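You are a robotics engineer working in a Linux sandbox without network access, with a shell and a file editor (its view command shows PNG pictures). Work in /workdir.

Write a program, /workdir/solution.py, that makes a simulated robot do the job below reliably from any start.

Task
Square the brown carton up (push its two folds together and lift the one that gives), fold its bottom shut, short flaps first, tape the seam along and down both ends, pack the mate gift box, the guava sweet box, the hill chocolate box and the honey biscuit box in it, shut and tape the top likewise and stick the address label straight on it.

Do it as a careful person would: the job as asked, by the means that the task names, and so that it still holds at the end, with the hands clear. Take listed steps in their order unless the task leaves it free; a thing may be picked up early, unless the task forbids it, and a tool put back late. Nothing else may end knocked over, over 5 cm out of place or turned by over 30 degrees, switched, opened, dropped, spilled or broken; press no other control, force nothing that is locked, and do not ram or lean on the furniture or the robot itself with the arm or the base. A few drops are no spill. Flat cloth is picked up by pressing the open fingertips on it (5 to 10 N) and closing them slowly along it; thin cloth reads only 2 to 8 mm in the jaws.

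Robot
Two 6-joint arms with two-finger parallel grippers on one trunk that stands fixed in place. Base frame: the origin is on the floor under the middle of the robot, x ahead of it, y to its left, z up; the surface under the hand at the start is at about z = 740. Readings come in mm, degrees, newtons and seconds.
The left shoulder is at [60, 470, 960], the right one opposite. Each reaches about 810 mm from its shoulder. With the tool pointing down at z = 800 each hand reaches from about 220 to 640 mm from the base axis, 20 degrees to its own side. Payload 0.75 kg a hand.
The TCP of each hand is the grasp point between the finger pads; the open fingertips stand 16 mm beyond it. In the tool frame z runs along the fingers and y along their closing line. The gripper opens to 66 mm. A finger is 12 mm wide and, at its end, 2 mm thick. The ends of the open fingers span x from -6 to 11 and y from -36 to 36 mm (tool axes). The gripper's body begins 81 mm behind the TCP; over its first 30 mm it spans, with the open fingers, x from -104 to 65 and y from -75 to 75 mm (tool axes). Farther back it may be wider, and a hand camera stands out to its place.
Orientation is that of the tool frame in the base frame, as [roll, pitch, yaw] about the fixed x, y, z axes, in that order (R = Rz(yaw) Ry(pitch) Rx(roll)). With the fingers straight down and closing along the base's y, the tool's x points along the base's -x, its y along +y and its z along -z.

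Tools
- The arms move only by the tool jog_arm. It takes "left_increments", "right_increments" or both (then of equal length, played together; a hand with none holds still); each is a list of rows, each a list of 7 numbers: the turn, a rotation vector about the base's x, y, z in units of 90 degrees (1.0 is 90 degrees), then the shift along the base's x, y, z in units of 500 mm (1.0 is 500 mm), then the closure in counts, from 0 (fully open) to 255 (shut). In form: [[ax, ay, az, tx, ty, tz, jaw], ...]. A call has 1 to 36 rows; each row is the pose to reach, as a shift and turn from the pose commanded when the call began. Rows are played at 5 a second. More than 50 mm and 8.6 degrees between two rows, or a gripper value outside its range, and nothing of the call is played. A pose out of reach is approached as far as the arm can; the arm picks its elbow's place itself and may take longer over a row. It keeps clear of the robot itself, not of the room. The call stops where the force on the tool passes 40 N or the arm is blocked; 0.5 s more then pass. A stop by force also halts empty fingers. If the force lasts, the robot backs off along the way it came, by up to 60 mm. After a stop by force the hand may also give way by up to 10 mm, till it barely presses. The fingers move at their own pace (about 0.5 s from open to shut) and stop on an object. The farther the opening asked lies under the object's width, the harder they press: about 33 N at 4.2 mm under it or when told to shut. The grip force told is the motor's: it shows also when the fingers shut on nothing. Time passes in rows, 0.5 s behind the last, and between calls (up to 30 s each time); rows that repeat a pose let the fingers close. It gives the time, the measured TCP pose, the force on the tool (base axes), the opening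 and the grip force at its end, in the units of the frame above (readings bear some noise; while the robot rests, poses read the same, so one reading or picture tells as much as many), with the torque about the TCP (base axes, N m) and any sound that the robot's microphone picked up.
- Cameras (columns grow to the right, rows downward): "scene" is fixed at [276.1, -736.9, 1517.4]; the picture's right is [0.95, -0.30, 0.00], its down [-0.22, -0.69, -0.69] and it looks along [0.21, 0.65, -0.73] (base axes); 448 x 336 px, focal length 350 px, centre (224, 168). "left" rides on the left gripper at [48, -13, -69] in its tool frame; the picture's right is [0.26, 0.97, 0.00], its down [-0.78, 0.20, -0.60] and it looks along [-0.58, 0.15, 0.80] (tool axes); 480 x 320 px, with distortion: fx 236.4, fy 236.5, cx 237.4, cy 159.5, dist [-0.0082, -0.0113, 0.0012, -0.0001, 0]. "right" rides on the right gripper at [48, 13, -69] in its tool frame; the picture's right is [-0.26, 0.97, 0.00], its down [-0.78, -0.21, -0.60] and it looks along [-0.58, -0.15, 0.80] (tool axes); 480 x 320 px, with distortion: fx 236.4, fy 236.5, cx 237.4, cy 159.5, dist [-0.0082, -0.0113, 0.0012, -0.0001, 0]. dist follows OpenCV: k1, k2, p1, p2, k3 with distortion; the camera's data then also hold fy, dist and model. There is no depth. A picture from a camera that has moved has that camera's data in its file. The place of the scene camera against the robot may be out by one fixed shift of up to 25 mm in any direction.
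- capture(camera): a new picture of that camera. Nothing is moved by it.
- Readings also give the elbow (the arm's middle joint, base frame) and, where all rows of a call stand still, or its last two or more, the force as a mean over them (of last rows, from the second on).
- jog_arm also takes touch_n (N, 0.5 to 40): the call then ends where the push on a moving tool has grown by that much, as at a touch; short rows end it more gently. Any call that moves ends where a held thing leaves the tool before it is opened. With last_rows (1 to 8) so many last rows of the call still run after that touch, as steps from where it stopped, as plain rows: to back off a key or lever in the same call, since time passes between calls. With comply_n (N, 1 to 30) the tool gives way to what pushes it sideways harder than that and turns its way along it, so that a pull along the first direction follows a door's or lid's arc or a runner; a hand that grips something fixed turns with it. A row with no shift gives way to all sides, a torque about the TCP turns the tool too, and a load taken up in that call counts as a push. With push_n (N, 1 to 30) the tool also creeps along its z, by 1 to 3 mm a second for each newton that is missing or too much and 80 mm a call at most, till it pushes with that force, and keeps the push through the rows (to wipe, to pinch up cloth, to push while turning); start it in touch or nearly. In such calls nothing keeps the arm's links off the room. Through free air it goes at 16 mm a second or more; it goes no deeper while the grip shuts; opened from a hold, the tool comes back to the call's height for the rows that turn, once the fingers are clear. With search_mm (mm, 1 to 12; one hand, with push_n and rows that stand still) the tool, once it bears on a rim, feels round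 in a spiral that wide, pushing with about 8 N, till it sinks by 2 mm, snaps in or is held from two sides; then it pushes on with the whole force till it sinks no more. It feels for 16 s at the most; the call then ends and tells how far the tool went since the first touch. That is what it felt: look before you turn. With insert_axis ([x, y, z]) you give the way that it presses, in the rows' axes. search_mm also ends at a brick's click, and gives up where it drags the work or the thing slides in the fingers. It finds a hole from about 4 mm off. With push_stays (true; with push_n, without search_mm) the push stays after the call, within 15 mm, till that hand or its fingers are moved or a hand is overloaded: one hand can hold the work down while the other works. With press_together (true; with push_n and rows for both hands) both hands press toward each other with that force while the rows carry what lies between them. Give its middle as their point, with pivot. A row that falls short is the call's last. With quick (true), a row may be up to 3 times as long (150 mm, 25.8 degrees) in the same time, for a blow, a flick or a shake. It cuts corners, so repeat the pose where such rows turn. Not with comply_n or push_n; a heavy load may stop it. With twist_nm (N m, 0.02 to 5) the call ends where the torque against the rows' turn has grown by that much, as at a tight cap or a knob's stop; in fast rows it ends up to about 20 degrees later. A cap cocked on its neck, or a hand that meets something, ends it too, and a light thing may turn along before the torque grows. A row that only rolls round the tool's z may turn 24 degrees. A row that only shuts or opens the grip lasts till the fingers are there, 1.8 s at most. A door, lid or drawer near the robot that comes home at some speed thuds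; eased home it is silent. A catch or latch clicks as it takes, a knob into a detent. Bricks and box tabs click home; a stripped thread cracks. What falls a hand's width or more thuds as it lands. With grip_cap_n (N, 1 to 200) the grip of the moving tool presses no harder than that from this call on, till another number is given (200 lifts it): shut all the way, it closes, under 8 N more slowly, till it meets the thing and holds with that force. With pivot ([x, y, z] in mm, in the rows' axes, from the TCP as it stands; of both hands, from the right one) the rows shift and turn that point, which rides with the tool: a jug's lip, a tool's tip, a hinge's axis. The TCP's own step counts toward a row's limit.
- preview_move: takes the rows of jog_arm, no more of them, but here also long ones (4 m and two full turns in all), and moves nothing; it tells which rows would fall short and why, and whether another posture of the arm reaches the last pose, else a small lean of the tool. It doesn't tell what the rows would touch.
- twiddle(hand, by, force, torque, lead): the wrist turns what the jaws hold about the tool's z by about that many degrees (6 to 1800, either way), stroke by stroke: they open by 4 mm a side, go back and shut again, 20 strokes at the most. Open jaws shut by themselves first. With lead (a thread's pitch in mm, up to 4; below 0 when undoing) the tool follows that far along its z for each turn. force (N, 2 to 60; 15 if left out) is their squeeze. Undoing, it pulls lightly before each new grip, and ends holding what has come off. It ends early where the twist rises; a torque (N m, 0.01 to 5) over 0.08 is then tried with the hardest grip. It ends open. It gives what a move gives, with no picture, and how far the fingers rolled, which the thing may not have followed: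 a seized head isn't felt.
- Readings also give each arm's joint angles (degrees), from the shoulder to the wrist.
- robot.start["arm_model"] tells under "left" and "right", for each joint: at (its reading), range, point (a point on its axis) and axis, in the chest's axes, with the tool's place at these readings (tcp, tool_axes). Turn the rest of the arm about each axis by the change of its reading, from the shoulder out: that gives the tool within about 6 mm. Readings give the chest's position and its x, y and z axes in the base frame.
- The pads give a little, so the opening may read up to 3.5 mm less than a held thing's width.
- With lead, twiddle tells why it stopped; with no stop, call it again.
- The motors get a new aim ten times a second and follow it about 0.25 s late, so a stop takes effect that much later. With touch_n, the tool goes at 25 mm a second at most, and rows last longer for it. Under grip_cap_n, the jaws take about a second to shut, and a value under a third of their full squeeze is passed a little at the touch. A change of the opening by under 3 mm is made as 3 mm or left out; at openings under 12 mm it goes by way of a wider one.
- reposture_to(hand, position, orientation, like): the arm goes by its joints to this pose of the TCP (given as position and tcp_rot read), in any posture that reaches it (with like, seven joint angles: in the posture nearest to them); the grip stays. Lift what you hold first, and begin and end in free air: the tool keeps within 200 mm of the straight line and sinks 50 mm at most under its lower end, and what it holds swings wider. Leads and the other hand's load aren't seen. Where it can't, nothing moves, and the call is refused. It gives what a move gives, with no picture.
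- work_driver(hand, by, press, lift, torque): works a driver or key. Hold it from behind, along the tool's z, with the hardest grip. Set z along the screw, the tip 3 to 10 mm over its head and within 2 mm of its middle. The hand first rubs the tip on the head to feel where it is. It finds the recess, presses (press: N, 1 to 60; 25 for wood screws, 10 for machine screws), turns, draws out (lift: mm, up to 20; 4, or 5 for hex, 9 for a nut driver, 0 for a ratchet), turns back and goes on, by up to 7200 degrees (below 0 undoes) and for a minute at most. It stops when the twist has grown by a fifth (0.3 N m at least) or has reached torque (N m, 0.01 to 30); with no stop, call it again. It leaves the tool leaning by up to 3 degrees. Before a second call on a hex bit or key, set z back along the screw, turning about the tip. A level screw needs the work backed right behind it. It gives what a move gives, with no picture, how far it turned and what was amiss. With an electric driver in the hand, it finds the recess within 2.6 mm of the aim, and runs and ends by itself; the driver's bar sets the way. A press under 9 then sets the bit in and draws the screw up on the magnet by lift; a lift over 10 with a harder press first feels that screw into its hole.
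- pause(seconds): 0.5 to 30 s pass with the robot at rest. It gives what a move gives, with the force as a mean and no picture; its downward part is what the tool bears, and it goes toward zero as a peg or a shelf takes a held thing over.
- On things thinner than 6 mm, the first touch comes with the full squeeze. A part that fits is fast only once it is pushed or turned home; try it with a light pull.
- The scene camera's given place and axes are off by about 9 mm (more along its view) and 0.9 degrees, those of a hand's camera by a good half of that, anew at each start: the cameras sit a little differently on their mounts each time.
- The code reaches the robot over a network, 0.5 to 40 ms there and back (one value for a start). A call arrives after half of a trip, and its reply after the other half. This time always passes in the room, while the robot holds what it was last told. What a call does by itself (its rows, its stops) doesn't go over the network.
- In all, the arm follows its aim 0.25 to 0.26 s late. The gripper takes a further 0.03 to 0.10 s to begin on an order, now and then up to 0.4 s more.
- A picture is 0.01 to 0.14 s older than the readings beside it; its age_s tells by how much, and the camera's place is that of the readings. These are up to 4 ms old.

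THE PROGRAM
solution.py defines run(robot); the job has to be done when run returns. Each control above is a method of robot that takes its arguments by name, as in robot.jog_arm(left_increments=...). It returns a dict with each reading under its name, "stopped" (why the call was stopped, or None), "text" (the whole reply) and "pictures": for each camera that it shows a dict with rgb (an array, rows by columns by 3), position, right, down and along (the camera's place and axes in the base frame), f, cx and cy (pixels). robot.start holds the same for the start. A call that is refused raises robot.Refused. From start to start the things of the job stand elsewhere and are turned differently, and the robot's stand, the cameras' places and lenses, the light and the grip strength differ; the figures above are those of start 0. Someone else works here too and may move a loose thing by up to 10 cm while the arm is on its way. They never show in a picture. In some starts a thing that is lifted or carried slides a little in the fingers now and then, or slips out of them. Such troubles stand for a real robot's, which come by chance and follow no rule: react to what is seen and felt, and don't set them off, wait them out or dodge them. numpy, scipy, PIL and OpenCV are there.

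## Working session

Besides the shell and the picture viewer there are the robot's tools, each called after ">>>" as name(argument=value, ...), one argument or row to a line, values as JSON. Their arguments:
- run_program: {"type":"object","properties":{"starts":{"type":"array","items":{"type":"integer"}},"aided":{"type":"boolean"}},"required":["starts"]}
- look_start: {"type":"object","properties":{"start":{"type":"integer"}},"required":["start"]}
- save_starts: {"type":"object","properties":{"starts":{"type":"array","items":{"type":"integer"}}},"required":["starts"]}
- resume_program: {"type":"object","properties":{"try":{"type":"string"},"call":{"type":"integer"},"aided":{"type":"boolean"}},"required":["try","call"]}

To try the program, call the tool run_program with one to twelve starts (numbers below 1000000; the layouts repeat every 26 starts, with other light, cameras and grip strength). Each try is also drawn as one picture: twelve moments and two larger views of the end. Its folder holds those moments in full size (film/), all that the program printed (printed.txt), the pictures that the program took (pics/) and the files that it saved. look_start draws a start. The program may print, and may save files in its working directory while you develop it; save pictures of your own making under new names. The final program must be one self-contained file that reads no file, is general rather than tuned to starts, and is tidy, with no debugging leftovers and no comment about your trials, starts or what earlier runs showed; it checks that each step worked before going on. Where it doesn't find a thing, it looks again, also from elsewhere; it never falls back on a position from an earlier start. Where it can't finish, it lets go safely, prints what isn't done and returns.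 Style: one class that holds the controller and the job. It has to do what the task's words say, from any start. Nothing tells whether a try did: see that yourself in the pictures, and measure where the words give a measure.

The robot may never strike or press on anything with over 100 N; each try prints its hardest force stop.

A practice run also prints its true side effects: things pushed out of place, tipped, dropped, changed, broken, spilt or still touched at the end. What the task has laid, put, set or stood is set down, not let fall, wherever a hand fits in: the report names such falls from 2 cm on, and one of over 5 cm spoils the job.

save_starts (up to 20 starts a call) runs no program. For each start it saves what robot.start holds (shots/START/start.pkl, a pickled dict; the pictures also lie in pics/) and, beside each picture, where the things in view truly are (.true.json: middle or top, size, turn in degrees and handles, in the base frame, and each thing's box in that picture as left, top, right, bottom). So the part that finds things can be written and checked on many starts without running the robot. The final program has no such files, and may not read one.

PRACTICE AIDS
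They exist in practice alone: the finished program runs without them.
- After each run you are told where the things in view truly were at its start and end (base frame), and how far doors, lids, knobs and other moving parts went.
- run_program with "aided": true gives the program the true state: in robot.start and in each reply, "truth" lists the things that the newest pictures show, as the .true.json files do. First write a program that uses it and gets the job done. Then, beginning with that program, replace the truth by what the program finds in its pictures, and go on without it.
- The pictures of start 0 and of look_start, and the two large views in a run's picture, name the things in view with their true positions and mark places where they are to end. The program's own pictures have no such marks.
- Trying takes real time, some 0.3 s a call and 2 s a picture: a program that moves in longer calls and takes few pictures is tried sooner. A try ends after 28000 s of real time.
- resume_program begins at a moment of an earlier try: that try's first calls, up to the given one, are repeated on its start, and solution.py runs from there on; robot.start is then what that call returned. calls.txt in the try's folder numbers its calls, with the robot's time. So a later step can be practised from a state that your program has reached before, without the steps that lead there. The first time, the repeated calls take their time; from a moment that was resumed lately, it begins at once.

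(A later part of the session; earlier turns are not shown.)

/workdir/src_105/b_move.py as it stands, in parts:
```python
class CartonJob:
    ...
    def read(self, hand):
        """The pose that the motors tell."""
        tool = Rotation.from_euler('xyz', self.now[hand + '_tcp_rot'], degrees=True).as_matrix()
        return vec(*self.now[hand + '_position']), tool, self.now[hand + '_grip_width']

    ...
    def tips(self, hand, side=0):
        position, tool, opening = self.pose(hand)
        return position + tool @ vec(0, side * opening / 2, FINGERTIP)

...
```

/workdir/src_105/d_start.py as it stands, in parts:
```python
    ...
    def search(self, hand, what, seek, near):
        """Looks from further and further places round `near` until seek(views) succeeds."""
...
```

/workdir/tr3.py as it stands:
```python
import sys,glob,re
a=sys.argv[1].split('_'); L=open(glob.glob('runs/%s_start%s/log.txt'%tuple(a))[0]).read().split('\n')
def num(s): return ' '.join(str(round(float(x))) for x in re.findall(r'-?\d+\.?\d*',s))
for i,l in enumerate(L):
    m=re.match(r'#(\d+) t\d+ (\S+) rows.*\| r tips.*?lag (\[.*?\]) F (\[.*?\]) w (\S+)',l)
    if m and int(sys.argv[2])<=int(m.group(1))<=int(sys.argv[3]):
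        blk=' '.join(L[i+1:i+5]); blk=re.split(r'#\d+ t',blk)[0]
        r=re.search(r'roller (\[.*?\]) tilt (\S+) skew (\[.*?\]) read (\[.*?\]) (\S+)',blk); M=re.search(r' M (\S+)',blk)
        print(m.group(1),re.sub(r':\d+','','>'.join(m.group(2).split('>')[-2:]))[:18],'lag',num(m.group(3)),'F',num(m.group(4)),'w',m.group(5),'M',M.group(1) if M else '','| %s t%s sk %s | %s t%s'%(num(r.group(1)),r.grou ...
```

```bash
cd /workdir; grep -nE "^ *(32[7-9]|33[0-2]|37[0-4]|38[1-9]|39[0-9]|45[4-9]) " runs/105_start27/calls.txt | cut -c1-220; head -3 runs/105_start27/calls.txt; grep -E "^#(37[0-9]|38[0-9]|39[0-9]|40[0-9]|41[0-9]) " runs/105_start27/log.txt | cut -c1-330 | sed 's/<lambda>:1863>tape:1688>//' | head -30
```

```text
327:327 517.3 s jog_arm
328:328 519.2 s jog_arm
329:329 520.0 s jog_arm
330:330 520.8 s jog_arm
331:331 521.5 s jog_arm
332:332 525.0 s jog_arm
370:370 594.5 s jog_arm
371:371 599.2 s jog_arm
372:372 600.2 s jog_arm
373:373 601.1 s jog_arm
374:374 602.9 s jog_arm
381:381 618.1 s jog_arm
382:382 618.1 s capture
383:383 621.6 s jog_arm
384:384 623.0 s jog_arm
385:385 624.6 s jog_arm
386:386 625.5 s jog_arm
387:387 626.5 s jog_arm
388:388 627.5 s jog_arm
389:389 628.5 s jog_arm
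390:390 629.4 s jog_arm
391:391 630.4 s jog_arm
392:392 631.3 s jog_arm
393:393 632.3 s jog_arm
394:394 633.2 s jog_arm
395:395 634.2 s jog_arm
396:396 635.2 s jog_arm
397:397 636.1 s jog_arm
398:398 637.1 s jog_arm
399:399 638.0 s jog_arm
454:454 723.1 s jog_arm
455:455 727.6 s jog_arm
456:456 728.6 s jog_arm
457:457 729.3 s jog_arm
458:458 730.1 s jog_arm
459:459 731.9 s jog_arm
1 2.2 s jog_arm
2 2.3 s capture
3 2.4 s capture
#370 t594 mbda>:1863>tape:1688>lay_tape:1657>start_tape:1596>roll:1585 rows 4 | r tips [ 559.9 -139.4 1005.8] lag [-14.   18.8  11.3] F [ 6.8 -1.7 -8.7] w 24.0 q [  24   34   57 -149  -70  133] ['heard: rip']
#373 t601 bda>:1863>tape:1688>lay_tape:1659>roll_on_top:1607>roll:1585 rows 24 | r tips [ 434.7  -92.5 1039.4] lag [-21.2  10.3  -7.8] F [6.6 5.1 4.6] w 23.2 q [  45    6   96 -176  -35  144] 
#375 t604 bda>:1863>tape:1688>lay_tape:1659>roll_on_top:1610>roll:1585 rows 8 | r tips [ 437.1  -88.8 1042.7] lag [-23.6   6.8 -11. ] F [2.4 3.8 9.9] w 21.8 q [  45    6   95 -175  -35  143] 
#376 t606 bda>:1863>tape:1688>lay_tape:1659>roll_on_top:1610>roll:1585 rows 10 | r tips [ 435.8  -88.4 1043.3] lag [-22.3   6.4 -11.6] F [1.6 3.2 9.4] w 21.8 q [  45    6   95 -175  -35  144] ['heard: rip']
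#377 t610 bda>:1863>tape:1688>lay_tape:1659>roll_on_top:1610>roll:1585 rows 13 | r tips [ 435.5  -88.2 1043.3] lag [-22.    6.2 -11.6] F [ 2.5  2.6 10.5] w 21.8 q [  45    6   95 -175  -35  143] ['heard: rip']
#378 t615 lay_tape:1659>roll_on_top:1611 rows 22 | l tips [269. -34. 993.] lag [ 2.2  0.1 -1.5] F [ 1.6 -3.4 -2.9] w 65.6 q [ 82  30  67 -40  77  35] 
#379 look left :1688>lay_tape:1659>roll_on_top:1613>sight_gun:1566>look:564 back wall [367.0, -175.0, 792.0]   bbf 90 btf 89 bw 90 fbf 90 ftf 90 lbf 90 ltf 90 lw 90
#380 t616 bda>:1863>tape:1688>lay_tape:1659>roll_on_top:1617>roll:1585 rows 4 | r tips [ 453.9 -101.1 1045.3] lag [-20.2  11.1   6.8] F [-7.3 -4.1 -6.6] w 21.8 q [  42    8   91 -172  -40  140] 
#381 t618 bda>:1863>tape:1688>lay_tape:1659>roll_on_top:1619>roll:1585 rows 6 | r tips [ 452.8  -93.7 1044. ] lag [-22.4   6.3 -11.6] F [3.7 3.6 9.2] w 21.8 q [  41    7   96 -165  -31  132] ['heard: rip']
#382 look left :1688>lay_tape:1659>roll_on_top:1613>sight_gun:1566>look:564 back wall [367.0, -175.0, 792.0]   bbf 90 btf 89 bw 90 fbf 90 ftf 90 lbf 90 ltf 90 lw 90
#383 t622 lay_tape:1660>roll_along:1625 rows 12 | l tips [394.4 -19.5 883.6] lag [ 2.6 -2.8 -2.5] F [-5.9  6.2  0.2] w 55.6 q [ 42  41  70  50  60 -91] 
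#384 t623 lay_tape:1660>roll_along:1626 rows 4 | l tips [399.5 -25.  852.6] lag [ -2.2   2.2 -20.2] F [-2.4  1.8 13.4] w 55.6 q [ 41  45  71  54  56 -96] 
#386 t626 mbda>:1863>tape:1688>lay_tape:1660>roll_along:1627>roll:1585 rows 23 | r tips [ 404.1  -79.7 1039. ] lag [-0.  -0.   0.1] F [4.3 3.7 5.8] w 22.0 q [  49    1  106 -175  -21  141] ['right hand out of reach, approached as far as the arm can: row 2 (row 2: joint 4 at its end (1 is at the shoulder); short by 16.0 mm and 2.
#407 t646 mbda>:1863>tape:1688>lay_tape:1660>roll_along:1630>roll:1585 rows 42 | r tips [ 313.   -54.6 1000.4] lag [-166.    74.1  -43.9] F [3.2 3.  5.8] w 27.6 q [  60   -3  124 -177    0  136] ['right hand out of reach, approached as far as the arm can: row 2 (row 2: joint 4 at its end (1 is at the shoulder); short by 9.0 mm a
#408 t647 mbda>:1863>tape:1688>lay_tape:1660>roll_along:1630>roll:1585 rows 2 | r tips [304.9 -51.  998.8] lag [-164.7   73.1  -42.3] F [2.7 2.6 5.9] w 28.4 q [  61   -3  124 -177    0  136] 
#409 t647 mbda>:1863>tape:1688>lay_tape:1660>roll_along:1630>roll:1585 rows 1 | r tips [304.1 -50.7 998.3] lag [-170.5   75.2  -41.8] F [3.5 3.4 6.4] w 28.4 q [  61   -3  124 -177    0  136] ['right hand out of reach, approached as far as the arm can: row 1 (row 1: joint 4 at its end (1 is at the shoulder); short by 7.0 mm and 1
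#410 t648 mbda>:1863>tape:1688>lay_tape:1660>roll_along:1630>roll:1585 rows 1 | r tips [299.2 -48.4 999.3] lag [-172.3   75.5  -42.8] F [3.6 3.4 5.9] w 28.6 q [  62   -3  124 -177    0  136] 
#411 t649 mbda>:1863>tape:1688>lay_tape:1660>roll_along:1630>roll:1585 rows 1 | r tips [299.1 -48.4 999.3] lag [-178.8   77.9  -42.8] F [3.5 3.3 5.2] w 28.6 q [  62   -3  124 -176    0  136] ['right hand out of reach, approached as far as the arm can: row 1 (row 1: joint 4 at its end (1 is at the shoulder); short by 8.0 mm and 1
#412 t651 mbda>:1863>tape:1688>lay_tape:1660>roll_along:1630>roll:1585 rows 1 | r tips [292.8 -46.8 998.8] lag [-179.2   78.8  -42.4] F [3.4 3.3 6.4] w 28.8 q [  62   -3  125 -176    0  136] 
#413 t651 mbda>:1863>tape:1688>lay_tape:1660>roll_along:1630>roll:1585 rows 1 | r tips [286.9 -44.6 998.9] lag [-180.    79.1  -42.4] F [2.6 2.8 6.9] w 29.0 q [  63   -3  125 -174    1  134] 
#414 t652 mbda>:1863>tape:1688>lay_tape:1660>roll_along:1630>roll:1585 rows 1 | r tips [281.  -42.7 998.6] lag [-180.7   79.7  -42. ] F [4.4 2.7 5.1] w 29.0 q [  64   -3  125 -162    2  123] 
#415 t656 lambda>:1863>tape:1688>lay_tape:1662>end_tape:1639>roll:1585 rows 18 | r tips [326.2 -57.3 966.4] lag [-172.2   74.5  -43.9] F [-0.9  2.4  9.9] w 29.6 q [  59    2  128 -171   12  120] ['heard: rip']
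```

```bash
cd /workdir; python3 tr3.py 105_45 145 300 | grep -v lift_gun | grep -v "roll_along>roll lag.*[0-9] $" | cut -c1-150 | head -75; grep -c . runs/105_start45/log.txt; grep -H "snap" runs/105_start*/log.txt | grep -v end_tape | sed 's/| r tips.*//' | cut -c1-150
```

```text
147 bring_gun>travel lag 1 -1 11 F -8 -6 -11 w 21.7 M  | -158 11 25 t75 sk -1 -2 | -163 -6 34 t75 
151 start_tape>roll lag 0 3 12 F -11 -4 -10 w 21.7 M 0.04 | -160 6 -30 t90 sk -1 -2 | -163 -12 -21 t90 
152 start_tape>roll lag 0 3 10 F 0 0 0 w 21.7 M 0.16 | -153 6 -63 t95 sk 0 -2 | -158 -11 -55 t95 
153 start_tape>roll lag -17 22 11 F 17 2 -2 w 23.2 M -1.20 | -136 5 -74 t91 sk 1 -1 | -121 -10 -59 t98 
154 start_tape>roll lag -17 23 10 F -5 -8 -9 w 23.1 M -1.21 | -136 5 -46 t91 sk 1 -1 | -121 -11 -31 t98 rip
155 roll_on_top>roll lag -34 28 10 F 17 1 -2 w 23.2 M -1.66 | -136 -9 -6 t56 sk 1 0 | -116 -26 -4 t63 rip
156 roll_on_top>roll lag -1 2 -10 F 3 2 7 w 23.2 M -0.52 | -86 9 11 t58 sk -2 -2 | -70 -1 14 t65 rip
161 roll_along>roll lag -4 0 -7 F 3 -7 5 w 23.2 M -1.34 | 87 5 11 t25 sk -3 -1 | 102 -11 3 t32 rip rip rip
163 roll_along>roll lag -6 1 -7 F 3 -7 3 w 23.2 M -1.24 | 105 3 11 t23 sk -2 -1 | 118 -12 2 t30 rip
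167 end_tape>roll lag 15 0 8 F -6 3 0 w 22.4 M 0.93 | 131 -2 -70 t27 sk -5 -1 | 126 -19 -49 t24 rip
168 >roll lag 3 0 13 F -1 0 -7 w 22.4 M 0.19 | 166 -5 -67 t60 sk -2 -1 | 152 -23 -48 t56 
169 >roll lag 4 0 13 F 0 1 -7 w 22.4 M 0.16 | 168 -8 -65 t70 sk -2 0 | 152 -24 -48 t66 
170 end_tape>roll lag 3 -3 9 F -1 8 0 w 22.4 M 0.36 | 202 -105 42 t62 sk -2 0 | 187 -120 61 t58 snap
173 bring_gun>travel lag 4 0 5 F -5 4 -2 w 21.7 M  | -429 -331 -107 t31 sk -13 54 | -430 -339 -87 t25 
174 tape>put_gun lag 4 0 3 F 2 0 1 w 21.7 M  | -429 -333 -162 t32 sk -13 53 | -430 -340 -140 t25 
175 tape>put_gun lag 1 4 -2 F -7 3 11 w 21.7 M  | -441 -326 -158 t-1 sk 1 57 | -437 -342 -207 t23 
176 tape>put_gun lag 2 4 2 F -5 3 5 w 55.7 M   
177 tape>put_gun lag 1 3 2 F 0 -1 -4 w 55.7 M   
178 overview>travel lag 0 0 2 F 0 0 -4 w 65.7 M   
181 see_gun>travel lag 1 0 2 F 0 1 2 w 65.7 M   
189 bring_gun>travel lag 1 1 11 F -10 -6 -11 w 21.7 M  | -160 2 25 t75 sk 0 0 | -165 -7 34 t75 
193 start_tape>roll lag 0 4 9 F -9 -3 -7 w 21.7 M 0.20 | -154 2 -25 t91 sk 0 1 | -160 -4 -18 t90 
194 start_tape>roll lag 0 2 8 F 0 0 -1 w 21.7 M 0.12 | -148 5 -58 t96 sk 0 0 | -156 -3 -52 t95 
195 start_tape>roll lag -20 23 12 F 20 2 -2 w 23.2 M -1.37 | -138 2 -75 t91 sk 1 0 | -121 -3 -60 t98 
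196 start_tape>roll lag -19 24 10 F -6 -7 -10 w 23.2 M -1.41 | -137 2 -45 t91 sk 1 0 | -121 -3 -31 t97 rip
197 roll_on_top>roll lag -21 18 2 F 10 2 5 w 25.3 M -0.82 | -126 -13 8 t54 sk 2 3 | -96 -10 4 t64 rip
198 roll_on_top>roll lag -1 1 -9 F 4 4 8 w 23.9 M -0.41 | -88 0 12 t57 sk 0 2 | -67 7 13 t65 rip
203 roll_along>roll lag -2 0 -3 F 1 -7 2 w 23.9 M -0.98 | 88 5 12 t24 sk -2 0 | 106 7 -1 t32 rip rip rip
204 roll_along>roll lag -3 0 -3 F 3 -6 1 w 23.9 M -0.84 | 98 3 12 t22 sk -1 0 | 117 6 -1 t31 rip
209 end_tape>roll lag 21 -2 6 F -7 3 0 w 23.2 M 0.90 | 136 -8 -75 t30 sk -1 1 | 126 4 -47 t24 rip
210 >roll lag 2 0 13 F 0 1 -9 w 23.2 M 0.24 | 166 -14 -68 t63 sk 1 3 | 143 -2 -47 t56 
211 >roll lag 3 0 12 F -1 1 -8 w 23.1 M 0.21 | 168 -7 -64 t72 sk -1 1 | 145 -2 -47 t66 
212 end_tape>roll lag 4 -2 9 F -1 6 0 w 22.8 M 0.33 | 200 -100 41 t64 sk -2 0 | 179 -100 60 t58 snap
215 bring_gun>travel lag 3 -1 6 F -4 5 -3 w 21.8 M  | -408 -356 -87 t23 sk -11 55 | -402 -366 -88 t23 
216 tape>put_gun lag 3 0 5 F 2 -1 -1 w 21.8 M  | -408 -356 -141 t23 sk -11 55 | -402 -366 -142 t23 
217 tape>put_gun lag 3 1 3 F -4 2 2 w 21.8 M  | -412 -353 -159 t-0 sk 0 57 | -405 -369 -213 t22 
218 tape>put_gun lag 2 2 2 F -3 3 2 w 55.9 M   
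219 tape>put_gun lag 2 0 2 F 0 0 -5 w 55.9 M   
220 overview>travel lag -1 0 2 F -1 -1 -4 w 65.8 M   
223 see_gun>travel lag -1 -1 1 F 0 0 2 w 65.8 M   
234 bring_gun>travel lag 2 1 11 F -9 -6 -11 w 21.7 M  | -159 22 25 t75 sk -1 -4 | -163 -9 33 t75 
238 start_tape>roll lag 0 3 12 F -12 -3 -10 w 21.7 M 0.02 | -158 5 -30 t90 sk 0 -4 | -161 -24 -22 t90 
239 start_tape>roll lag 1 3 10 F 0 0 -1 w 21.7 M 0.15 | -151 7 -62 t95 sk 0 -4 | -156 -23 -55 t95 
240 start_tape>roll lag -18 24 11 F 20 2 -1 w 23.1 M -1.30 | -137 6 -73 t91 sk 2 -4 | -121 -23 -58 t98 
241 start_tape>roll lag -17 24 11 F -5 -7 -9 w 23.1 M -1.34 | -138 6 -46 t91 sk 2 -4 | -121 -24 -31 t98 rip
242 roll_on_top>roll lag -33 28 9 F 19 1 -1 w 23.2 M -1.78 | -135 -10 -5 t56 sk 0 -3 | -115 -40 -3 t63 rip
243 roll_on_top>roll lag -1 1 -11 F 4 4 8 w 23.0 M -0.51 | -87 14 13 t58 sk -3 -4 | -70 -10 15 t65 rip
246 roll_on_top>roll lag 2 -1 5 F -5 -4 -4 w 22.0 M 0.02 | -89 14 12 t63 sk -4 -5 | -83 -17 19 t66 
247 roll_on_top>roll lag 1 1 -15 F 2 3 12 w 21.8 M -0.41 | -92 -1 11 t62 sk -2 -1 | -87 -28 19 t64 
251 roll_along>roll lag -3 0 -6 F 3 -5 5 w 23.1 M -1.36 | 89 -3 11 t25 sk -3 0 | 102 -30 3 t32 rip rip rip
253 roll_along>roll lag -5 1 -5 F 3 -6 4 w 23.1 M -1.42 | 104 -7 12 t23 sk -2 0 | 118 -31 3 t30 rip
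257 end_tape>roll lag 15 0 7 F -5 2 -1 w 22.4 M 0.75 | 136 -5 -70 t28 sk -6 -1 | 127 -36 -48 t24 rip
258 >roll lag 3 0 12 F 0 2 -9 w 22.4 M 0.26 | 168 -11 -66 t60 sk -3 -1 | 152 -41 -46 t56 
259 >roll lag 2 1 13 F -1 2 -7 w 22.4 M 0.17 | 170 -12 -64 t71 sk -2 -1 | 152 -42 -47 t66 
260 end_tape>roll lag 3 -3 8 F -1 7 0 w 22.4 M 0.32 | 203 -106 44 t62 sk -3 -1 | 186 -139 62 t58 snap
263 bring_gun>travel lag 3 0 5 F -4 4 -4 w 21.7 M  | -388 -362 -122 t33 sk -16 52 | -393 -365 -87 t23 
264 tape>put_gun lag 2 1 2 F 0 -1 0 w 21.8 M  | -393 -358 -160 t28 sk -13 54 | -394 -365 -137 t22 
265 tape>put_gun lag -2 5 -6 F -7 3 16 w 21.7 M  | -407 -353 -155 t-2 sk 1 57 | -402 -368 -201 t21 
266 tape>put_gun lag 0 5 0 F -3 2 6 w 55.7 M   
267 tape>put_gun lag 2 2 3 F -2 1 -4 w 55.7 M   
268 overview>travel lag 1 0 2 F -2 0 -3 w 65.7 M   
271 see_gun>travel lag 1 2 2 F 1 0 2 w 65.7 M   
281 bring_gun>travel lag 0 -2 11 F -11 -7 -11 w 21.7 M  | -158 12 28 t75 sk -1 -1 | -163 -4 34 t75 
285 start_tape>roll lag -1 2 12 F -14 -6 -12 w 21.7 M -0.06 | -154 7 -26 t91 sk 0 -1 | -159 -7 -21 t91 
286 start_tape>roll lag -1 3 12 F 3 1 -2 w 21.7 M 0.07 | -151 6 -61 t96 sk 0 -1 | -155 -8 -56 t96 
287 start_tape>roll lag -20 25 11 F 20 3 0 w 23.2 M -1.29 | -136 1 -71 t91 sk 2 0 | -120 -12 -59 t98 
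288 start_tape>roll lag -20 25 11 F -7 -8 -11 w 23.2 M -1.43 | -136 4 -44 t92 sk 2 -1 | -120 -11 -32 t98 rip
289 roll_on_top>roll lag -21 18 0 F 10 0 4 w 25.2 M -1.18 | -126 -4 10 t54 sk 0 0 | -99 -16 6 t63 rip rip
290 roll_on_top>roll lag -1 2 -8 F 4 3 7 w 23.5 M -0.31 | -87 16 11 t58 sk -2 -3 | -68 3 12 t65 
293 roll_on_top>roll lag 0 1 6 F -6 -4 -5 w 22.3 M -0.04 | -87 7 12 t64 sk -1 -1 | -84 -4 18 t66 
294 roll_on_top>roll lag -1 2 -14 F 3 2 10 w 21.8 M -0.34 | -89 2 11 t63 sk 0 0 | -88 -11 18 t65 
298 roll_along>roll lag -3 1 -6 F 3 -5 4 w 23.0 M -1.28 | 89 0 12 t25 sk -1 1 | 102 -12 3 t32 rip rip rip rip
299 roll_along>roll lag -5 0 -5 F 3 -5 4 w 23.0 M -1.25 | 100 -2 11 t23 sk 0 1 | 112 -12 2 t30 rip
1118
```

```bash
cd /workdir; cat > tr12.py <<'E'
import sys,glob,re
for run in sys.argv[1:]:
  for d in sorted(glob.glob('runs/%s_start*'%run)):
    L=open(d+'/log.txt').read().split('\n'); out=None; rows=[]
    for i,l in enumerate(L):
        m=re.match(r'#(\d+) t\d+ (\S+) rows (\d+).*\| r tips.*?lag \[(.*?)\] F \[(.*?)\] w (\S+)',l)
        if not m: continue
        w=m[2]
        if re.search(r'lay_tape:\d+>bring_gun:\d+>travel',w):
            if out: rows.append(out)
            out='%s #%s'%(d[5:].replace('start',''),m[1]); edge=''
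        if out is None: continue
        blk=re.split(r'#\d+ t',' '.join(L[i+1:i+5]))[0]
        r=re.search(r'roller \[(.*?)\] tilt (\S+) skew \[(.*?)\] read \[(.*?)\] (\S+)',blk)
        if r and 'end_tape' in w:
            a=[float(x) for x in r[1].split()]; b=[float(x) for x in r[4].split()]; ff=re.search(r'ff (\d+)',blk)
            if a[0]<175 and a[2]<10 or 'snap' in l: out+=' | %.0f,%.0f t%s (%.0f,%.0f t%s) w%s%s'%(a[0],a[2],r[2],b[0],b[2],r[5],m[6],' SNAP' if 'snap' in l else '')
    if out: rows.append(out)
    print('\n'.join(rows))
E
python3 tr12.py 105 104 | cut -c1-200
```

```text
105_27 #152 | 131,-64 t29 (119,-47 t24) w23.4 | 167,-54 t62 (149,-45 t56) w23.2 | 167,-52 t72 (149,-46 t66) w23.2 SNAP
105_27 #307 | 140,-78 t45 (106,-26 t28) w27.8 SNAP | 148,-45 t69 (128,-21 t61) w23.8 | 150,-40 t79 (127,-17 t71) w23.8
105_27 #363 | -75,10 t27 (-13,-36 t50) w29.6 | 70,62 t73 (85,63 t77) w21.8 SNAP
105_27 #447 | 4,18 t90 (31,21 t97) w21.8 SNAP
105_29 #151 | 138,-67 t30 (127,-46 t24) w23.1 | 165,-59 t62 (146,-45 t56) w22.9 SNAP
105_29 #306 | 135,-52 t29 (126,-33 t24) w22.9 | 160,-44 t61 (145,-32 t56) w22.9 SNAP
105_30 #150 | 138,-58 t29 (122,-48 t24) w22.8 | 162,-50 t62 (144,-47 t56) w22.8 SNAP
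105_30 #305 | 136,-46 t30 (121,-33 t24) w23.2 | 162,-40 t62 (142,-33 t56) w23.2 SNAP
105_32 #109 | 135,-56 t25 (130,-48 t24) w21.9 | 158,-54 t58 (152,-47 t56) w21.9 SNAP
105_32 #273 | 136,-42 t26 (128,-34 t24) w21.9 | 156,-38 t59 (145,-34 t56) w22.0 SNAP
105_33 #118 | 133,-66 t29 (124,-48 t24) w23.2 | 166,-58 t61 (150,-47 t56) w22.8 | 167,-55 t72 (149,-47 t66) w22.8 SNAP
105_33 #268 | 137,-52 t30 (127,-34 t24) w23.0 | 158,-44 t62 (142,-33 t56) w22.8 SNAP
105_34 #161 | 138,-66 t31 (135,-46 t24) w23.1 | 159,-56 t62 (150,-46 t56) w22.7 SNAP
105_34 #311 | 134,-45 t29 (132,-33 t24) w22.4 | 160,-39 t62 (149,-32 t56) w22.7 SNAP
105_38 #109 | 137,-52 t25 (135,-47 t24) w22.0 | 152,-50 t58 (150,-47 t56) w22.1 SNAP
105_38 #258 | 135,-42 t26 (137,-34 t24) w22.1 | 148,-40 t58 (146,-34 t56) w22.1 SNAP
105_42 #111 | 134,-54 t24 (131,-49 t24) w21.8 | 159,-52 t58 (154,-46 t56) w22.0 SNAP
105_42 #286 | 135,-43 t26 (127,-33 t24) w22.2 | 152,-41 t60 (138,-34 t56) w22.4 SNAP
105_45 #147 | 131,-70 t27 (126,-49 t24) w22.4 | 166,-67 t60 (152,-48 t56) w22.4 | 168,-65 t70 (152,-48 t66) w22.4 | 202,42 t62 (187,61 t58) w22.4 SNAP
105_45 #189 | 136,-75 t30 (126,-47 t24) w23.2 | 166,-68 t63 (143,-47 t56) w23.2 | 168,-64 t72 (145,-47 t66) w23.1 | 200,41 t64 (179,60 t58) w22.8 SNAP
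105_45 #234 | 136,-70 t28 (127,-48 t24) w22.4 | 168,-66 t60 (152,-46 t56) w22.4 | 170,-64 t71 (152,-47 t66) w22.4 | 203,44 t62 (186,62 t58) w22.4 SNAP
105_45 #281 | 133,-65 t27 (128,-47 t24) w22.1 | 165,-63 t60 (151,-47 t56) w22.3 | 165,-59 t70 (150,-46 t66) w22.3 SNAP
105_45 #450 | 136,-56 t30 (124,-31 t24) w23.1 SNAP | 161,-48 t62 (141,-30 t56) w23.0 SNAP
105_47 #132 | 136,-65 t30 (116,-48 t24) w23.2 | 163,-56 t61 (141,-50 t56) w23.0 SNAP
105_47 #286 | 134,-49 t29 (114,-33 t24) w23.2 | 164,-39 t61 (140,-34 t56) w22.9 | 163,-36 t71 (140,-34 t66) w22.9 SNAP
105_49 #123 | 136,-62 t29 (123,-48 t24) w23.0 | 161,-51 t62 (144,-45 t56) w23.0 SNAP
105_49 #279 | 135,-46 t29 (122,-34 t24) w22.6 | 161,-38 t62 (142,-33 t56) w23.0 SNAP
105_52 #124 | 134,-62 t30 (122,-48 t24) w23.0 | 169,-52 t62 (152,-46 t56) w23.0 | 170,-49 t72 (152,-46 t66) w23.0 SNAP
105_52 #281 | 134,-52 t31 (123,-34 t24) w23.8 | 164,-42 t63 (145,-32 t56) w23.8 SNAP
104_27 #137 | 142,-62 t31 (110,-47 t24) w23.8 | 155,-50 t59 (141,-47 t56) w22.8 | 158,-49 t70 (144,-47 t66) w22.8
104_27 #179 | 144,-46 t27 (107,-45 t23) w22.6 | 158,-42 t58 (147,-47 t57) w22.2 | 154,-48 t68 (145,-48 t66) w22.0
104_27 #225 | 141,-65 t31 (114,-47 t24) w24.0 | 159,-52 t60 (148,-47 t56) w23.0 | 162,-54 t71 (146,-48 t66) w23.0
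104_27 #269 | 148,-27 t22 (102,-44 t23) w21.8 | 171,-14 t56 (147,-47 t56) w21.8 | 164,-14 t67 (146,-47 t66) w21.8
104_28 #158 | 136,-51 t26 (130,-47 t24) w21.9 | 156,-50 t59 (146,-49 t56) w22.0 SNAP
104_28 #311 | 137,-41 t27 (130,-33 t24) w22.0 | 157,-39 t60 (145,-35 t56) w22.2 SNAP
104_29 #166 | 143,-65 t31 (121,-48 t24) w23.4 | 159,-53 t60 (146,-47 t56) w22.6 | 164,-51 t71 (147,-46 t66) w22.6
104_29 #207 | 136,-71 t30 (127,-49 t24) w23.4 | 161,-60 t61 (147,-46 t56) w22.9 SNAP
104_29 #249 | 135,-68 t30 (126,-49 t24) w22.9 | 161,-59 t61 (145,-48 t56) w22.9 SNAP
104_29 #403 | 135,-48 t29 (127,-31 t24) w22.9 | 160,-41 t61 (146,-32 t56) w22.6 SNAP
104_29 #443 | 135,-50 t29 (129,-32 t24) w22.9 | 162,-42 t61 (148,-31 t57) w22.6 SNAP
104_29 #483 | 135,-50 t29 (127,-33 t24) w22.9 | 158,-42 t61 (145,-32 t56) w22.6 SNAP
104_29 #523 | 136,-50 t29 (129,-31 t24) w22.9 | 157,-43 t61 (146,-32 t56) w22.6 SNAP
104_32 #107 | 136,-56 t26 (130,-47 t24) w21.9 | 156,-53 t58 (147,-48 t56) w22.0 SNAP
104_32 #145 | 136,-57 t26 (130,-47 t24) w21.9 | 157,-53 t59 (148,-46 t56) w22.0 SNAP
104_32 #186 | 135,-56 t25 (129,-49 t24) w21.9 | 158,-52 t58 (150,-46 t56) w21.9 SNAP
104_32 #357 | 137,-38 t25 (128,-33 t24) w21.9 | 157,-34 t58 (147,-33 t57) w21.9 | 155,-33 t68 (147,-33 t66) w22.0
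104_32 #408 | 137,-46 t27 (131,-32 t24) w22.4 | 155,-44 t60 (145,-32 t56) w22.4 | 155,-42 t70 (143,-32 t66) w22.6
104_32 #448 | 136,-44 t27 (128,-32 t24) w22.2 | 156,-40 t60 (143,-32 t56) w22.2 SNAP
104_33 #118 | 136,-62 t28 (128,-48 t24) w22.4 | 165,-57 t61 (149,-47 t56) w22.6 SNAP
104_33 #159 | 135,-64 t29 (126,-48 t24) w22.8 | 164,-57 t61 (147,-47 t56) w22.8 SNAP
104_33 #307 | 136,-52 t30 (125,-34 t24) w23.2 | 161,-42 t62 (142,-33 t57) w23.2 | 155,-41 t71 (142,-33 t66) w22.6
104_33 #347 | 136,-50 t29 (127,-33 t24) w23.2 | 158,-42 t61 (144,-33 t56) w23.0 SNAP
104_33 #386 | 136,-48 t29 (127,-34 t24) w22.8 | 160,-41 t61 (145,-32 t57) w22.8 SNAP
104_33 #426 | 136,-48 t29 (127,-33 t24) w23.0 | 163,-41 t62 (146,-33 t57) w22.8 SNAP
104_34 #160 | 137,-60 t28 (136,-48 t24) w22.4 | 162,-54 t61 (154,-47 t56) w22.4 | 160,-48 t71 (153,-45 t66) w22.4
104_34 #200 | 136,-61 t29 (136,-48 t24) w22.4 | 158,-55 t61 (150,-46 t56) w22.7 SNAP
104_34 #239 | 137,-61 t29 (134,-48 t24) w22.4 | 156,-53 t61 (148,-46 t56) w22.7 | 160,-49 t72 (150,-46 t66) w22.4
104_34 #280 | 136,-60 t29 (132,-46 t24) w22.4 | 158,-52 t62 (147,-46 t56) w22.4 SNAP
104_34 #429 | 136,-49 t30 (132,-32 t24) w22.9 | 156,-42 t62 (148,-33 t56) w22.7 SNAP
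104_34 #469 | 135,-49 t30 (132,-33 t24) w22.9 | 158,-40 t62 (149,-32 t56) w22.7 SNAP
104_35 #140 | 135,-61 t30 (120,-50 t25) w22.9 | 167,-50 t63 (147,-48 t57) w22.7 SNAP
104_35 #289 | 137,-51 t31 (121,-38 t25) w23.2 | 161,-39 t63 (140,-35 t57) w23.0 SNAP
104_37 #123 | 137,-52 t26 (127,-48 t24) w21.8 | 156,-46 t58 (148,-46 t56) w21.8 SNAP
104_37 #269 | 137,-41 t27 (127,-33 t24) w22.1 | 160,-37 t61 (144,-33 t56) w22.4 | 154,-34 t69 (142,-33 t66) w22.4
104_37 #309 | 137,-41 t28 (126,-32 t24) w22.2 | 156,-36 t61 (140,-32 t56) w22.4 SNAP

104_42 #123 | 136,-52 t24 (132,-48 t24) w21.8 | 157,-50 t57 (153,-46 t56) w21.8 | 156,-51 t67 (152,-47 t66) w21.8 SNAP
104_42 #290 | 138,-34 t25 (126,-31 t24) w22.0 | 157,-29 t59 (144,-31 t57) w22.2 | 154,-29 t69 (141,-32 t66) w22.2
104_42 #330 | 138,-38 t26 (124,-33 t24) w22.2 | 155,-30 t59 (141,-30 t57) w22.2 | 150,-30 t69 (140,-31 t67) w22.2
104_42 #371 | 139,-35 t26 (124,-30 t24) w22.2 | 157,-30 t60 (142,-31 t57) w22.2 | 151,-29 t69 (138,-31 t66) w22.2
104_42 #412 | 139,-35 t26 (124,-30 t24) w22.2 | 154,-28 t59 (140,-30 t56) w22.2 | 151,-29 t69 (140,-31 t66) w22.2
104_49 #124 | 136,-62 t29 (123,-48 t24) w22.8 | 159,-53 t62 (141,-47 t56) w23.0 SNAP
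104_49 #164 | 137,-57 t28 (123,-47 t24) w22.4 | 162,-49 t61 (145,-47 t56) w22.8 SNAP
104_49 #203 | 135,-59 t28 (123,-48 t24) w22.4 | 166,-50 t62 (146,-47 t56) w23.0 | 156,-47 t70 (142,-46 t66) w22.8 SNAP
104_49 #243 | 136,-61 t29 (124,-48 t24) w22.6 | 163,-53 t61 (148,-48 t56) w22.8 SNAP
104_50 #136 | 137,-59 t28 (123,-50 t24) w22.1 | 152,-51 t60 (134,-46 t56) w22.1 SNAP
104_50 #286 | 136,-42 t28 (120,-33 t24) w22.3 | 152,-37 t61 (132,-33 t56) w22.6 SNAP
```

```bash
cd /workdir; cat src/d_start.py
```

```text
    # Finding the things

    def survey(self):
        """Finds everything on the table, and learns from these pictures how the arms' readings err."""
        stations = {LEFT: [((290, 260, 1200), (430, 130), 0), ((300, 90, 1120), (400, -110), 60),
                           ((440, 200, 1110), (430, -20), -55), ((330, 330, 1130), (430, 260), -20),
                           ((340, 290, 1130), (270, 250), 0)],
                    RIGHT: [((290, -340, 1220), (430, -270), 0), ((400, -480, 1130), (410, -300), 55),
                            ((330, -190, 1130), (410, -230), -60), ((370, -540, 1130), (460, -520), 10),
                            ((360, -520, 1130), (290, -540), 10)]}
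        views = []
        for station in zip(*stations.values()):
            self.travel({h: [watching(h, vec(*eye), vec(*target, TABLE), roll)]
                         for h, (eye, target, roll) in zip(HANDS, station)})
            views += [self.look(h) for h in HANDS]
        self.study(views)

    def study(self, views):
        x, y = self.cells[..., 0], self.cells[..., 1]
        place, score = self.scan(views[1::2], 'card', 10, (410, 270), range(-135, -44, 5), x > 220)
        if score < .3:
            raise RuntimeError('the flat carton is not to be seen')
        guess = place - 205 * heading(place[2])
        self.flat, _, agree = self.fit(views, lambda v: [('card', flat_shape(*v))], guess, (50, 50, 10),
                                       (32, 20, 12, 6, 4), calibrate=True)
        if agree < .5:
            raise RuntimeError('the flat carton does not look as it should')
        table = cv2.morphologyEx((self.floor_map(views, 'table', 0) > .3).astype(np.uint8), cv2.MORPH_OPEN, np.ones((7, 7)))
        self.tabletop = cv2.fillConvexPoly(np.zeros_like(table), cv2.convexHull(cv2.findNonZero(table)), 1) > 0
        found = {name: self.seek_box(name, views, y > place[1]) for name in BOXES}
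        found = {name: box for name, box in found.items() if box is not None}

        def model(v):
            return [('card', flat_shape(*v[:3]))] + [(BOXES[name][0], faces(*block((*w[:2], TABLE), w[2], BOXES[name][1])))
                                                     for name, w in zip(found, v[3:].reshape(-1, 3))]

        guess = np.r_[self.flat, np.ravel([(*box.foot[:2], box.yaw) for box in found.values()])]
        values = self.fit(views, model, guess, (50, 50, 10) * (len(found) + 1), (6, 4, 3), calibrate=True)[0]
        self.flat = values[:3]
        for name, w in zip(found, values[3:].reshape(-1, 3)):
            self.note_box(name, box_at(BOXES[name][1], *w))
        self.seek_label(views)
        self.seek_gun(views, y < place[1])
        self.floor = self.floor_map(views, 'table', 0) > 0
        for box in found.values():
            self.floor |= np.hypot(x - box.foot[0], y - box.foot[1]) < 75
        self.floor &= self.tabletop
        self.keep_free = self.body(LEFT, self.at_folds(*self.flat_spot(-90))[LEFT])
        self.goal = {h: self.corrected(h, self.aim[h], 1) for h in HANDS}

    def seek_box(self, name, views, region=True, expected=None):
        """Looks for a box: where it is expected, else anywhere, lying flat, on its side or propped up."""
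        colour, flat = BOXES[name]

        def guesses():
            if expected:
                yield expected, 0
            for size, ways in ((flat, [(0, 0, 0, 0)]), ((flat[0], flat[2], flat[1]), [(.12, 0, 0, 0)]),
                               (flat, [(.2, 36, 0, 0), (.2, 24, 0, 28), (.2, 24, 0, -28), (.2, 14, 32, 0), (.2, 14, -32, 0)])):
                place, score = self.scan(views, colour, size[2] + ways[0][1] / 2, size[:2], range(0, 180, 10), self.tabletop & region)
                for handicap, up, *tilt in ways if score > .4 else ():
                    yield box_at(size, *place, TABLE + up, *tilt), handicap

        best = None, .62
        for box, handicap in guesses():
            leeways = ((20, 20, 12, 10, 12, 12), (24, 14, 8, 4, 3)) if box.foot[2] > TABLE else ((20, 20, 1.5, 10, .1, .1), (14, 8, 4, 3))
            (x, y, z, yaw, *tilt), doubt, agree = self.fit(views, lambda v: [(colour, faces(*askew(box.size, *v)))],
                                                           (*box.foot, box.yaw, box.roll, box.pitch), *leeways, play=3)
            if agree - handicap > best[1] and doubt[:2].max() < 6:
                best = box_at(box.size, x, y, yaw, *((z, *tilt) if z > TABLE + 8 else ())), agree - handicap
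            if best[1] > .78:
                break
        return best[0]

    def note_box(self, name, box):
        self.boxes[name], self.obstacles[name] = box, block(box.foot, box.yaw, box.size)

    def see_boxes(self, views):
        """Notes the boxes that have been moved since they were last seen."""
        for name in set(self.boxes) - set(self.packed):
            box = self.seek_box(name, views, self.cells[..., 1] > -200, self.boxes[name])
            if box and norm(box.foot - self.boxes[name].foot) > 12:
                self.note_box(name, box)

    def seek_label(self, views):
        """Looks for the label on its feeder; its yaw points from its free end into the feeder."""
        place, score = self.scan(views, 'white', LABEL_HEIGHT, LABEL, range(-60, 61, 6),
                                 self.tabletop & (self.cells[..., 1] > self.flat[1] - 60))
        if score < .4:
            return False
        self.label = self.fit(views, lambda v: [('white', faces(*block((*v[:2], TABLE), v[2], (*LABEL, LABEL_HEIGHT)))[:1])],
                              place, (20, 20, 10), (8, 4, 3))[0]
        self.note_label()
        return True

    def note_label(self):
        foot, yaw = vec(*self.label[:2], TABLE), self.label[2]
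        self.obstacles['feeder'] = block(foot + 26 * heading(yaw), yaw, (122, 120, LABEL_HEIGHT + 1))
        self.obstacles['label'] = block(foot + (LABEL_HEIGHT - 4) * Z, yaw, (*LABEL, 8))

    def seek_gun(self, views, region):
        """Looks for the tape gun on the table by its red handle; the roll tells which way round it lies."""
        handle, score = self.scan(views, 'red', 42, (116, 24), range(-90, 90, 6), self.tabletop & region)
        if score < .35:
            return False
        roll = np.maximum(self.floor_map(views, 'red', 56), self.floor_map(views, 'orange', 52)).clip(0) * self.tabletop

        def roll_seen(place):
            return roll[np.linalg.norm(self.cells[..., :2] - on_gun(HUB, *place)[:2], axis=2) < 52].sum() * CELL ** 2

        guess = max(((*on_gun(vec(93, 17, 0), *handle[:2], yaw, side)[:2], yaw, side)
                     for yaw in (handle[2], handle[2] + 180) for side in (1, -1)), key=roll_seen)
        values, _, agree = self.fit(views, lambda v: [('red', gun_shape(*v, guess[3]))], guess[:3], (25, 25, 10), (16, 8, 4, 3))
        if agree < .55 or roll_seen(guess) < 700:
            return False
        self.note_gun(vec(*values, guess[3]))
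        return True

    def note_gun(self, place):
        self.gun, self.obstacles['gun'] = place, block((*place[:2], TABLE), place[2], (307, 125, 58))

    def search(self, hand, what, seek, near):
        """Looks from further and further places round `near` until seek(views) succeeds."""
        views = []
        for offset in (0, 0), (0, 160), (0, -160), (130, 0), (-130, -60), (-130, 120):
            target = vec(*(near[:2] + offset), TABLE)
            toward = unit((SHOULDER[hand] - target) * (1, 1, 0))
            poses = [watching(hand, target + toward * back + Z * 400, target) for back in range(40, 400, 40)]
            poses = [p for p in poses if leeway(hand, p) > 5]
            if poses:
                self.repose(hand, poses[0], False)
                views.append(self.look(hand))
                if seek(views):
                    return
        raise RuntimeError(f'the {what} is not to be seen')

    # The boxes

    def box_grip(self, box, end, lean, offset=0, tilt=0):
        """The open jaws astride a box, with the camera toward one of its ends."""
        way = heading(box.yaw) * end
        height = max(box.size[2] - 18, 6 + OPEN / 2 * sin(abs(tilt)))
        return tips_at(box.foot + way * offset + Z * height, turn(way * (tilt + end * box.roll)) @ leaning(way, (way, lean)), OPEN)

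    def free_grip(self, hand, blocks, *grip, tilts=(0, 9, -9, 17, -17)):
        """Such a grip that the hand can reach, tilted sideways as little as it must be; else None."""
        for tilt in tilts:
            pose = self.box_grip(*grip, tilt)
            if (all(leeway(hand, p) > 3 for p in (pose, backed(pose, 50), raised(pose)))
                    and all(clearance(self.body(hand, p), blocks) > 4 for p in (pose, backed(pose, 50)))):
                return pose
        return None

    def packing_ends(self, name, box):
        """The ends of a box with which the left hand can take it as it must for packing."""
        blocks = self.blocks(name, 'table', 'carton') + [block((*PACK_SPOT[:2], TABLE), PACK_SPOT[2], (200, 265, 195))]
        return [end for end in (1, -1) if box.foot[2] == TABLE and self.free_grip(LEFT, blocks, box, end, *STACKS[name][1:])]

    def well_placed(self, name, box):
        shape = block(box.foot, box.yaw, box.size)
        return (faces(*shape)[..., 1].min() > max(105, self.flat[1] + 60) and clearance(self.keep_free, [shape]) > 14
                and bool(self.packing_ends(name, box)))

    def box_grips(self, hand, blocks, box):
        return [(end, lean) for lean in (0, 15, -15, 28, -25, 38) for end in (1, -1) if self.free_grip(hand, blocks, box, end, lean, 0)]

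    def room_round(self, box, blocks, floor):
        """The least gap between a box and the blocks; below zero also if it is not wholly on the given cells."""
        points = box.foot + 10 * Z + BOX_POINTS * box.size @ turn(Z * box.yaw).T
        cells = np.round((points - self.cells[0, 0])[:, :2] / CELL).astype(int)
        return clearance(points, blocks) if floor[tuple(np.clip(cells, 0, np.array(floor.shape) - 1).T)].all() else -1

    def parking_plan(self, name, hand, suits, span):
        """A grip on a box, a free spot in a span of y that suits it, and the pose there."""
        box, blocks = self.boxes[name], self.blocks(name, 'table')
        grips = self.box_grips(hand, blocks, box)[:3]
        floor = cv2.erode(self.floor.astype(np.uint8), np.ones((7, 7)))
        spots = sorted(itertools.product(range(240, 640, 15), range(*span, 15), range(0, 180, 15)),
                       key=lambda s: s[1] + .5 * abs(s[0] - 340) + .4 * abs(s[2] - 90))
        for gap, (x, y, yaw) in itertools.product((34, 24), spots if grips else ()):
            spot = box_at(box.size, x, y, yaw)
            if norm((spot.foot - SHOULDER[hand])[:2]) > 720 or self.room_round(spot, blocks, floor) < gap:
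                continue
            for (end, lean), way in itertools.product(grips, (1, -1)) if suits(spot) else ():
                if place := self.free_grip(hand, blocks, spot, way, lean, 0, tilts=[0] if hand == LEFT else (0, 12, -12)):
                    return end, lean, spot, shifted(place, 0, 0)
        return None

    def find_box(self, name, hand=LEFT):
        def seek(views):
            box = self.seek_box(name, views, self.cells[..., 1] > -330)
            if box:
                self.note_box(name, box)
            return box

        self.search(hand, name, seek, self.boxes[name].foot if name in self.boxes else vec(400, 150, TABLE))

    def take_box(self, hand, name, end, lean, offset=0):
        """Looks closely at a box and grips it. Returns False if it has to be planned anew."""
        box, blocks = self.boxes[name], self.blocks(name, 'table')
        grip = self.free_grip(hand, blocks, box, end, lean, offset) or self.box_grip(box, end, lean, offset)
        stations = [shifted(backed(grip, back), grip[1][:, 0] * aside + up * Z) for back, aside, up in ((105, 22, 0), (75, 0, 0), (40, 0, 45))]
        self.travel({hand: [max(stations, key=lambda p: min(leeway(hand, p), clearance(self.body(hand, p), blocks) - 5, 3))]})
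        seen = self.seek_box(name, [self.look(hand)], np.linalg.norm(self.cells - box.foot, axis=2) < 150, box)
        if not seen:
            self.find_box(name, hand)
            return False
        self.note_box(name, seen)
        if norm(seen.foot - box.foot) > 14 or abs(wrap(seen.yaw - box.yaw)) > 10 or seen.size != box.size:
            return False
        twist = turn(Z * (seen.yaw - box.yaw))
        grip = seen.foot + twist @ (grip[0] - box.foot), twist @ grip[1], OPEN
        self.go(hand, backed(grip, 36))
        self.settle([hand])
        self.go(hand, grip, step=15)
        if self.lag(hand) @ grip[1][:, 2] < 9:
            self.grip([hand], 0, grip_cap_n=14)
            if self.holds(hand, box.size[1] + 2, 7):
                upright = self.box_grip(seen, end, lean, offset)
                corners = faces(*self.obstacles.pop(name)).reshape(-1, 3)
                self.load[hand] = (corners - upright[0]) @ upright[1]
                return True
        self.go(hand, grip, backed(grip, 70), step=20, grip_cap_n=200)
        return False

    def carried(self, hand, name, stop):
        """Whether the box is still in the hand; if not, it is looked for where it fell."""
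        if not stop and self.holds(hand, self.boxes[name].size[1] + 2, 7):
            return True
        self.load[hand] = np.zeros((0, 3))
        self.boxes[name] = box_at(self.boxes[name].size, *self.tips(hand)[:2], 0)
        self.go(hand, backed(self.goal[hand], 40, OPEN), grip_cap_n=200)
        self.find_box(name, hand)
        return False

    def put_box(self, hand):
        self.grip([hand], OPEN, grip_cap_n=200)
        self.load[hand] = np.zeros((0, 3))

    def park(self, name, relay):
        """Tries to move a box out of the carton's way or, as a relay, to where the left hand reaches it well.

        Returns False if there is no way to."""
        def handy(spot):
            return any(self.free_grip(LEFT, self.blocks(name, 'table'), spot, end, 0, 0) for end in (1, -1))

        hand = RIGHT if relay else LEFT
        plan = (self.parking_plan(name, hand, handy, (-90, 200)) if relay else
                self.parking_plan(name, hand, lambda spot: self.well_placed(name, spot), (150, 460)))
        if not plan:
            return False
        end, lean, spot, place = plan
        other = LEFT if relay else RIGHT
        if relay or self.goal[RIGHT][0][1] > -250:
            self.travel({other: [shifted(self.resting(other), -SIDE[other] * 120 * Y)]})
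        if self.take_box(hand, name, end, lean):
            stop = self.travel({hand: [raised(self.goal[hand]), raised(place)]}, step=55, swing=14, hold=0)
            if self.carried(hand, name, stop) and self.carried(hand, name, self.go(hand, shifted(place, -2 * Z), step=20)):
                self.put_box(hand)
                self.go(hand, backed(place, 60, OPEN))
                self.note_box(name, spot)
        return True

    def drag_box(self, name):
        """Draws a box that the jaws cannot get round into the open, with a fingertip on its top.

        Returns False if there is no need or no way to."""
        box, blocks = self.boxes[name], self.blocks(name, 'table')

        def spot(way, distance):
            return box_at(box.size, *(box.foot + way * distance)[:2], box.yaw, box.foot[2])

        def on_box(way, side, distance, up):
            tool = leaning(side * np.cross(Z, way), (way, 15))
            return tips_at(spot(way, distance).foot + (box.size[2] + up) * Z, tool, OPEN, np.sign(tool[:, 1] @ -way))

        def room(way, side, distance):
            poses = [on_box(way, side, *place) for place in itertools.product((0, distance / 2, distance), (0, 60))]
            if (min(min(leeway(LEFT, p), clearance(self.body(LEFT, p), blocks)) for p in poses) < 4
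                    or min(self.room_round(spot(way, d), blocks, self.tabletop) for d in range(20, distance, 15)) < 2):
                return 0
            end = spot(way, distance - 15)
            return bool(self.box_grips(LEFT, blocks, end)) * self.room_round(end, blocks, self.tabletop) / (distance + 50)

        if self.box_grips(LEFT, blocks, box):
            return False
        way, side, distance = max(itertools.product(map(heading, range(0, 360, 20)), (1, -1), (55, 85, 120)), key=lambda plan: room(*plan))
        if room(way, side, distance) <= 0:
            return False
        self.travel({LEFT: [on_box(way, side, 0, 60)]})
        self.go(LEFT, on_box(way, side, 0, 8), step=20, hold=1)
        self.feel_down([LEFT])
        press = self.pose(LEFT)[0][2] - on_box(way, side, 0, 7)[0][2]
        self.go(LEFT, on_box(way, side, 0, press), on_box(way, side, distance + 8, press), step=12, hold=1)
        self.go(LEFT, on_box(way, side, distance, 60))
        self.note_box(name, spot(way, distance))
        self.find_box(name)
        return True

    def make_room(self):
        """Moves the boxes that lie where the carton will be worked on; returns whether there were any to move."""
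        for name in BOXES:
            if name not in self.boxes:
                self.find_box(name)
        for moves in range(14):
            astray = sorted((n for n in BOXES if not self.well_placed(n, self.boxes[n])), key=lambda n: -self.boxes[n].foot[1])
            if not (any(self.park(name, relay) for relay in (False, True) for name in astray) or any(map(self.drag_box, astray))):
                break
        if min(box.foot[1] for box in self.boxes.values()) < 120:
            raise RuntimeError('a box is in the way and cannot be moved')
        return moves > 0
```

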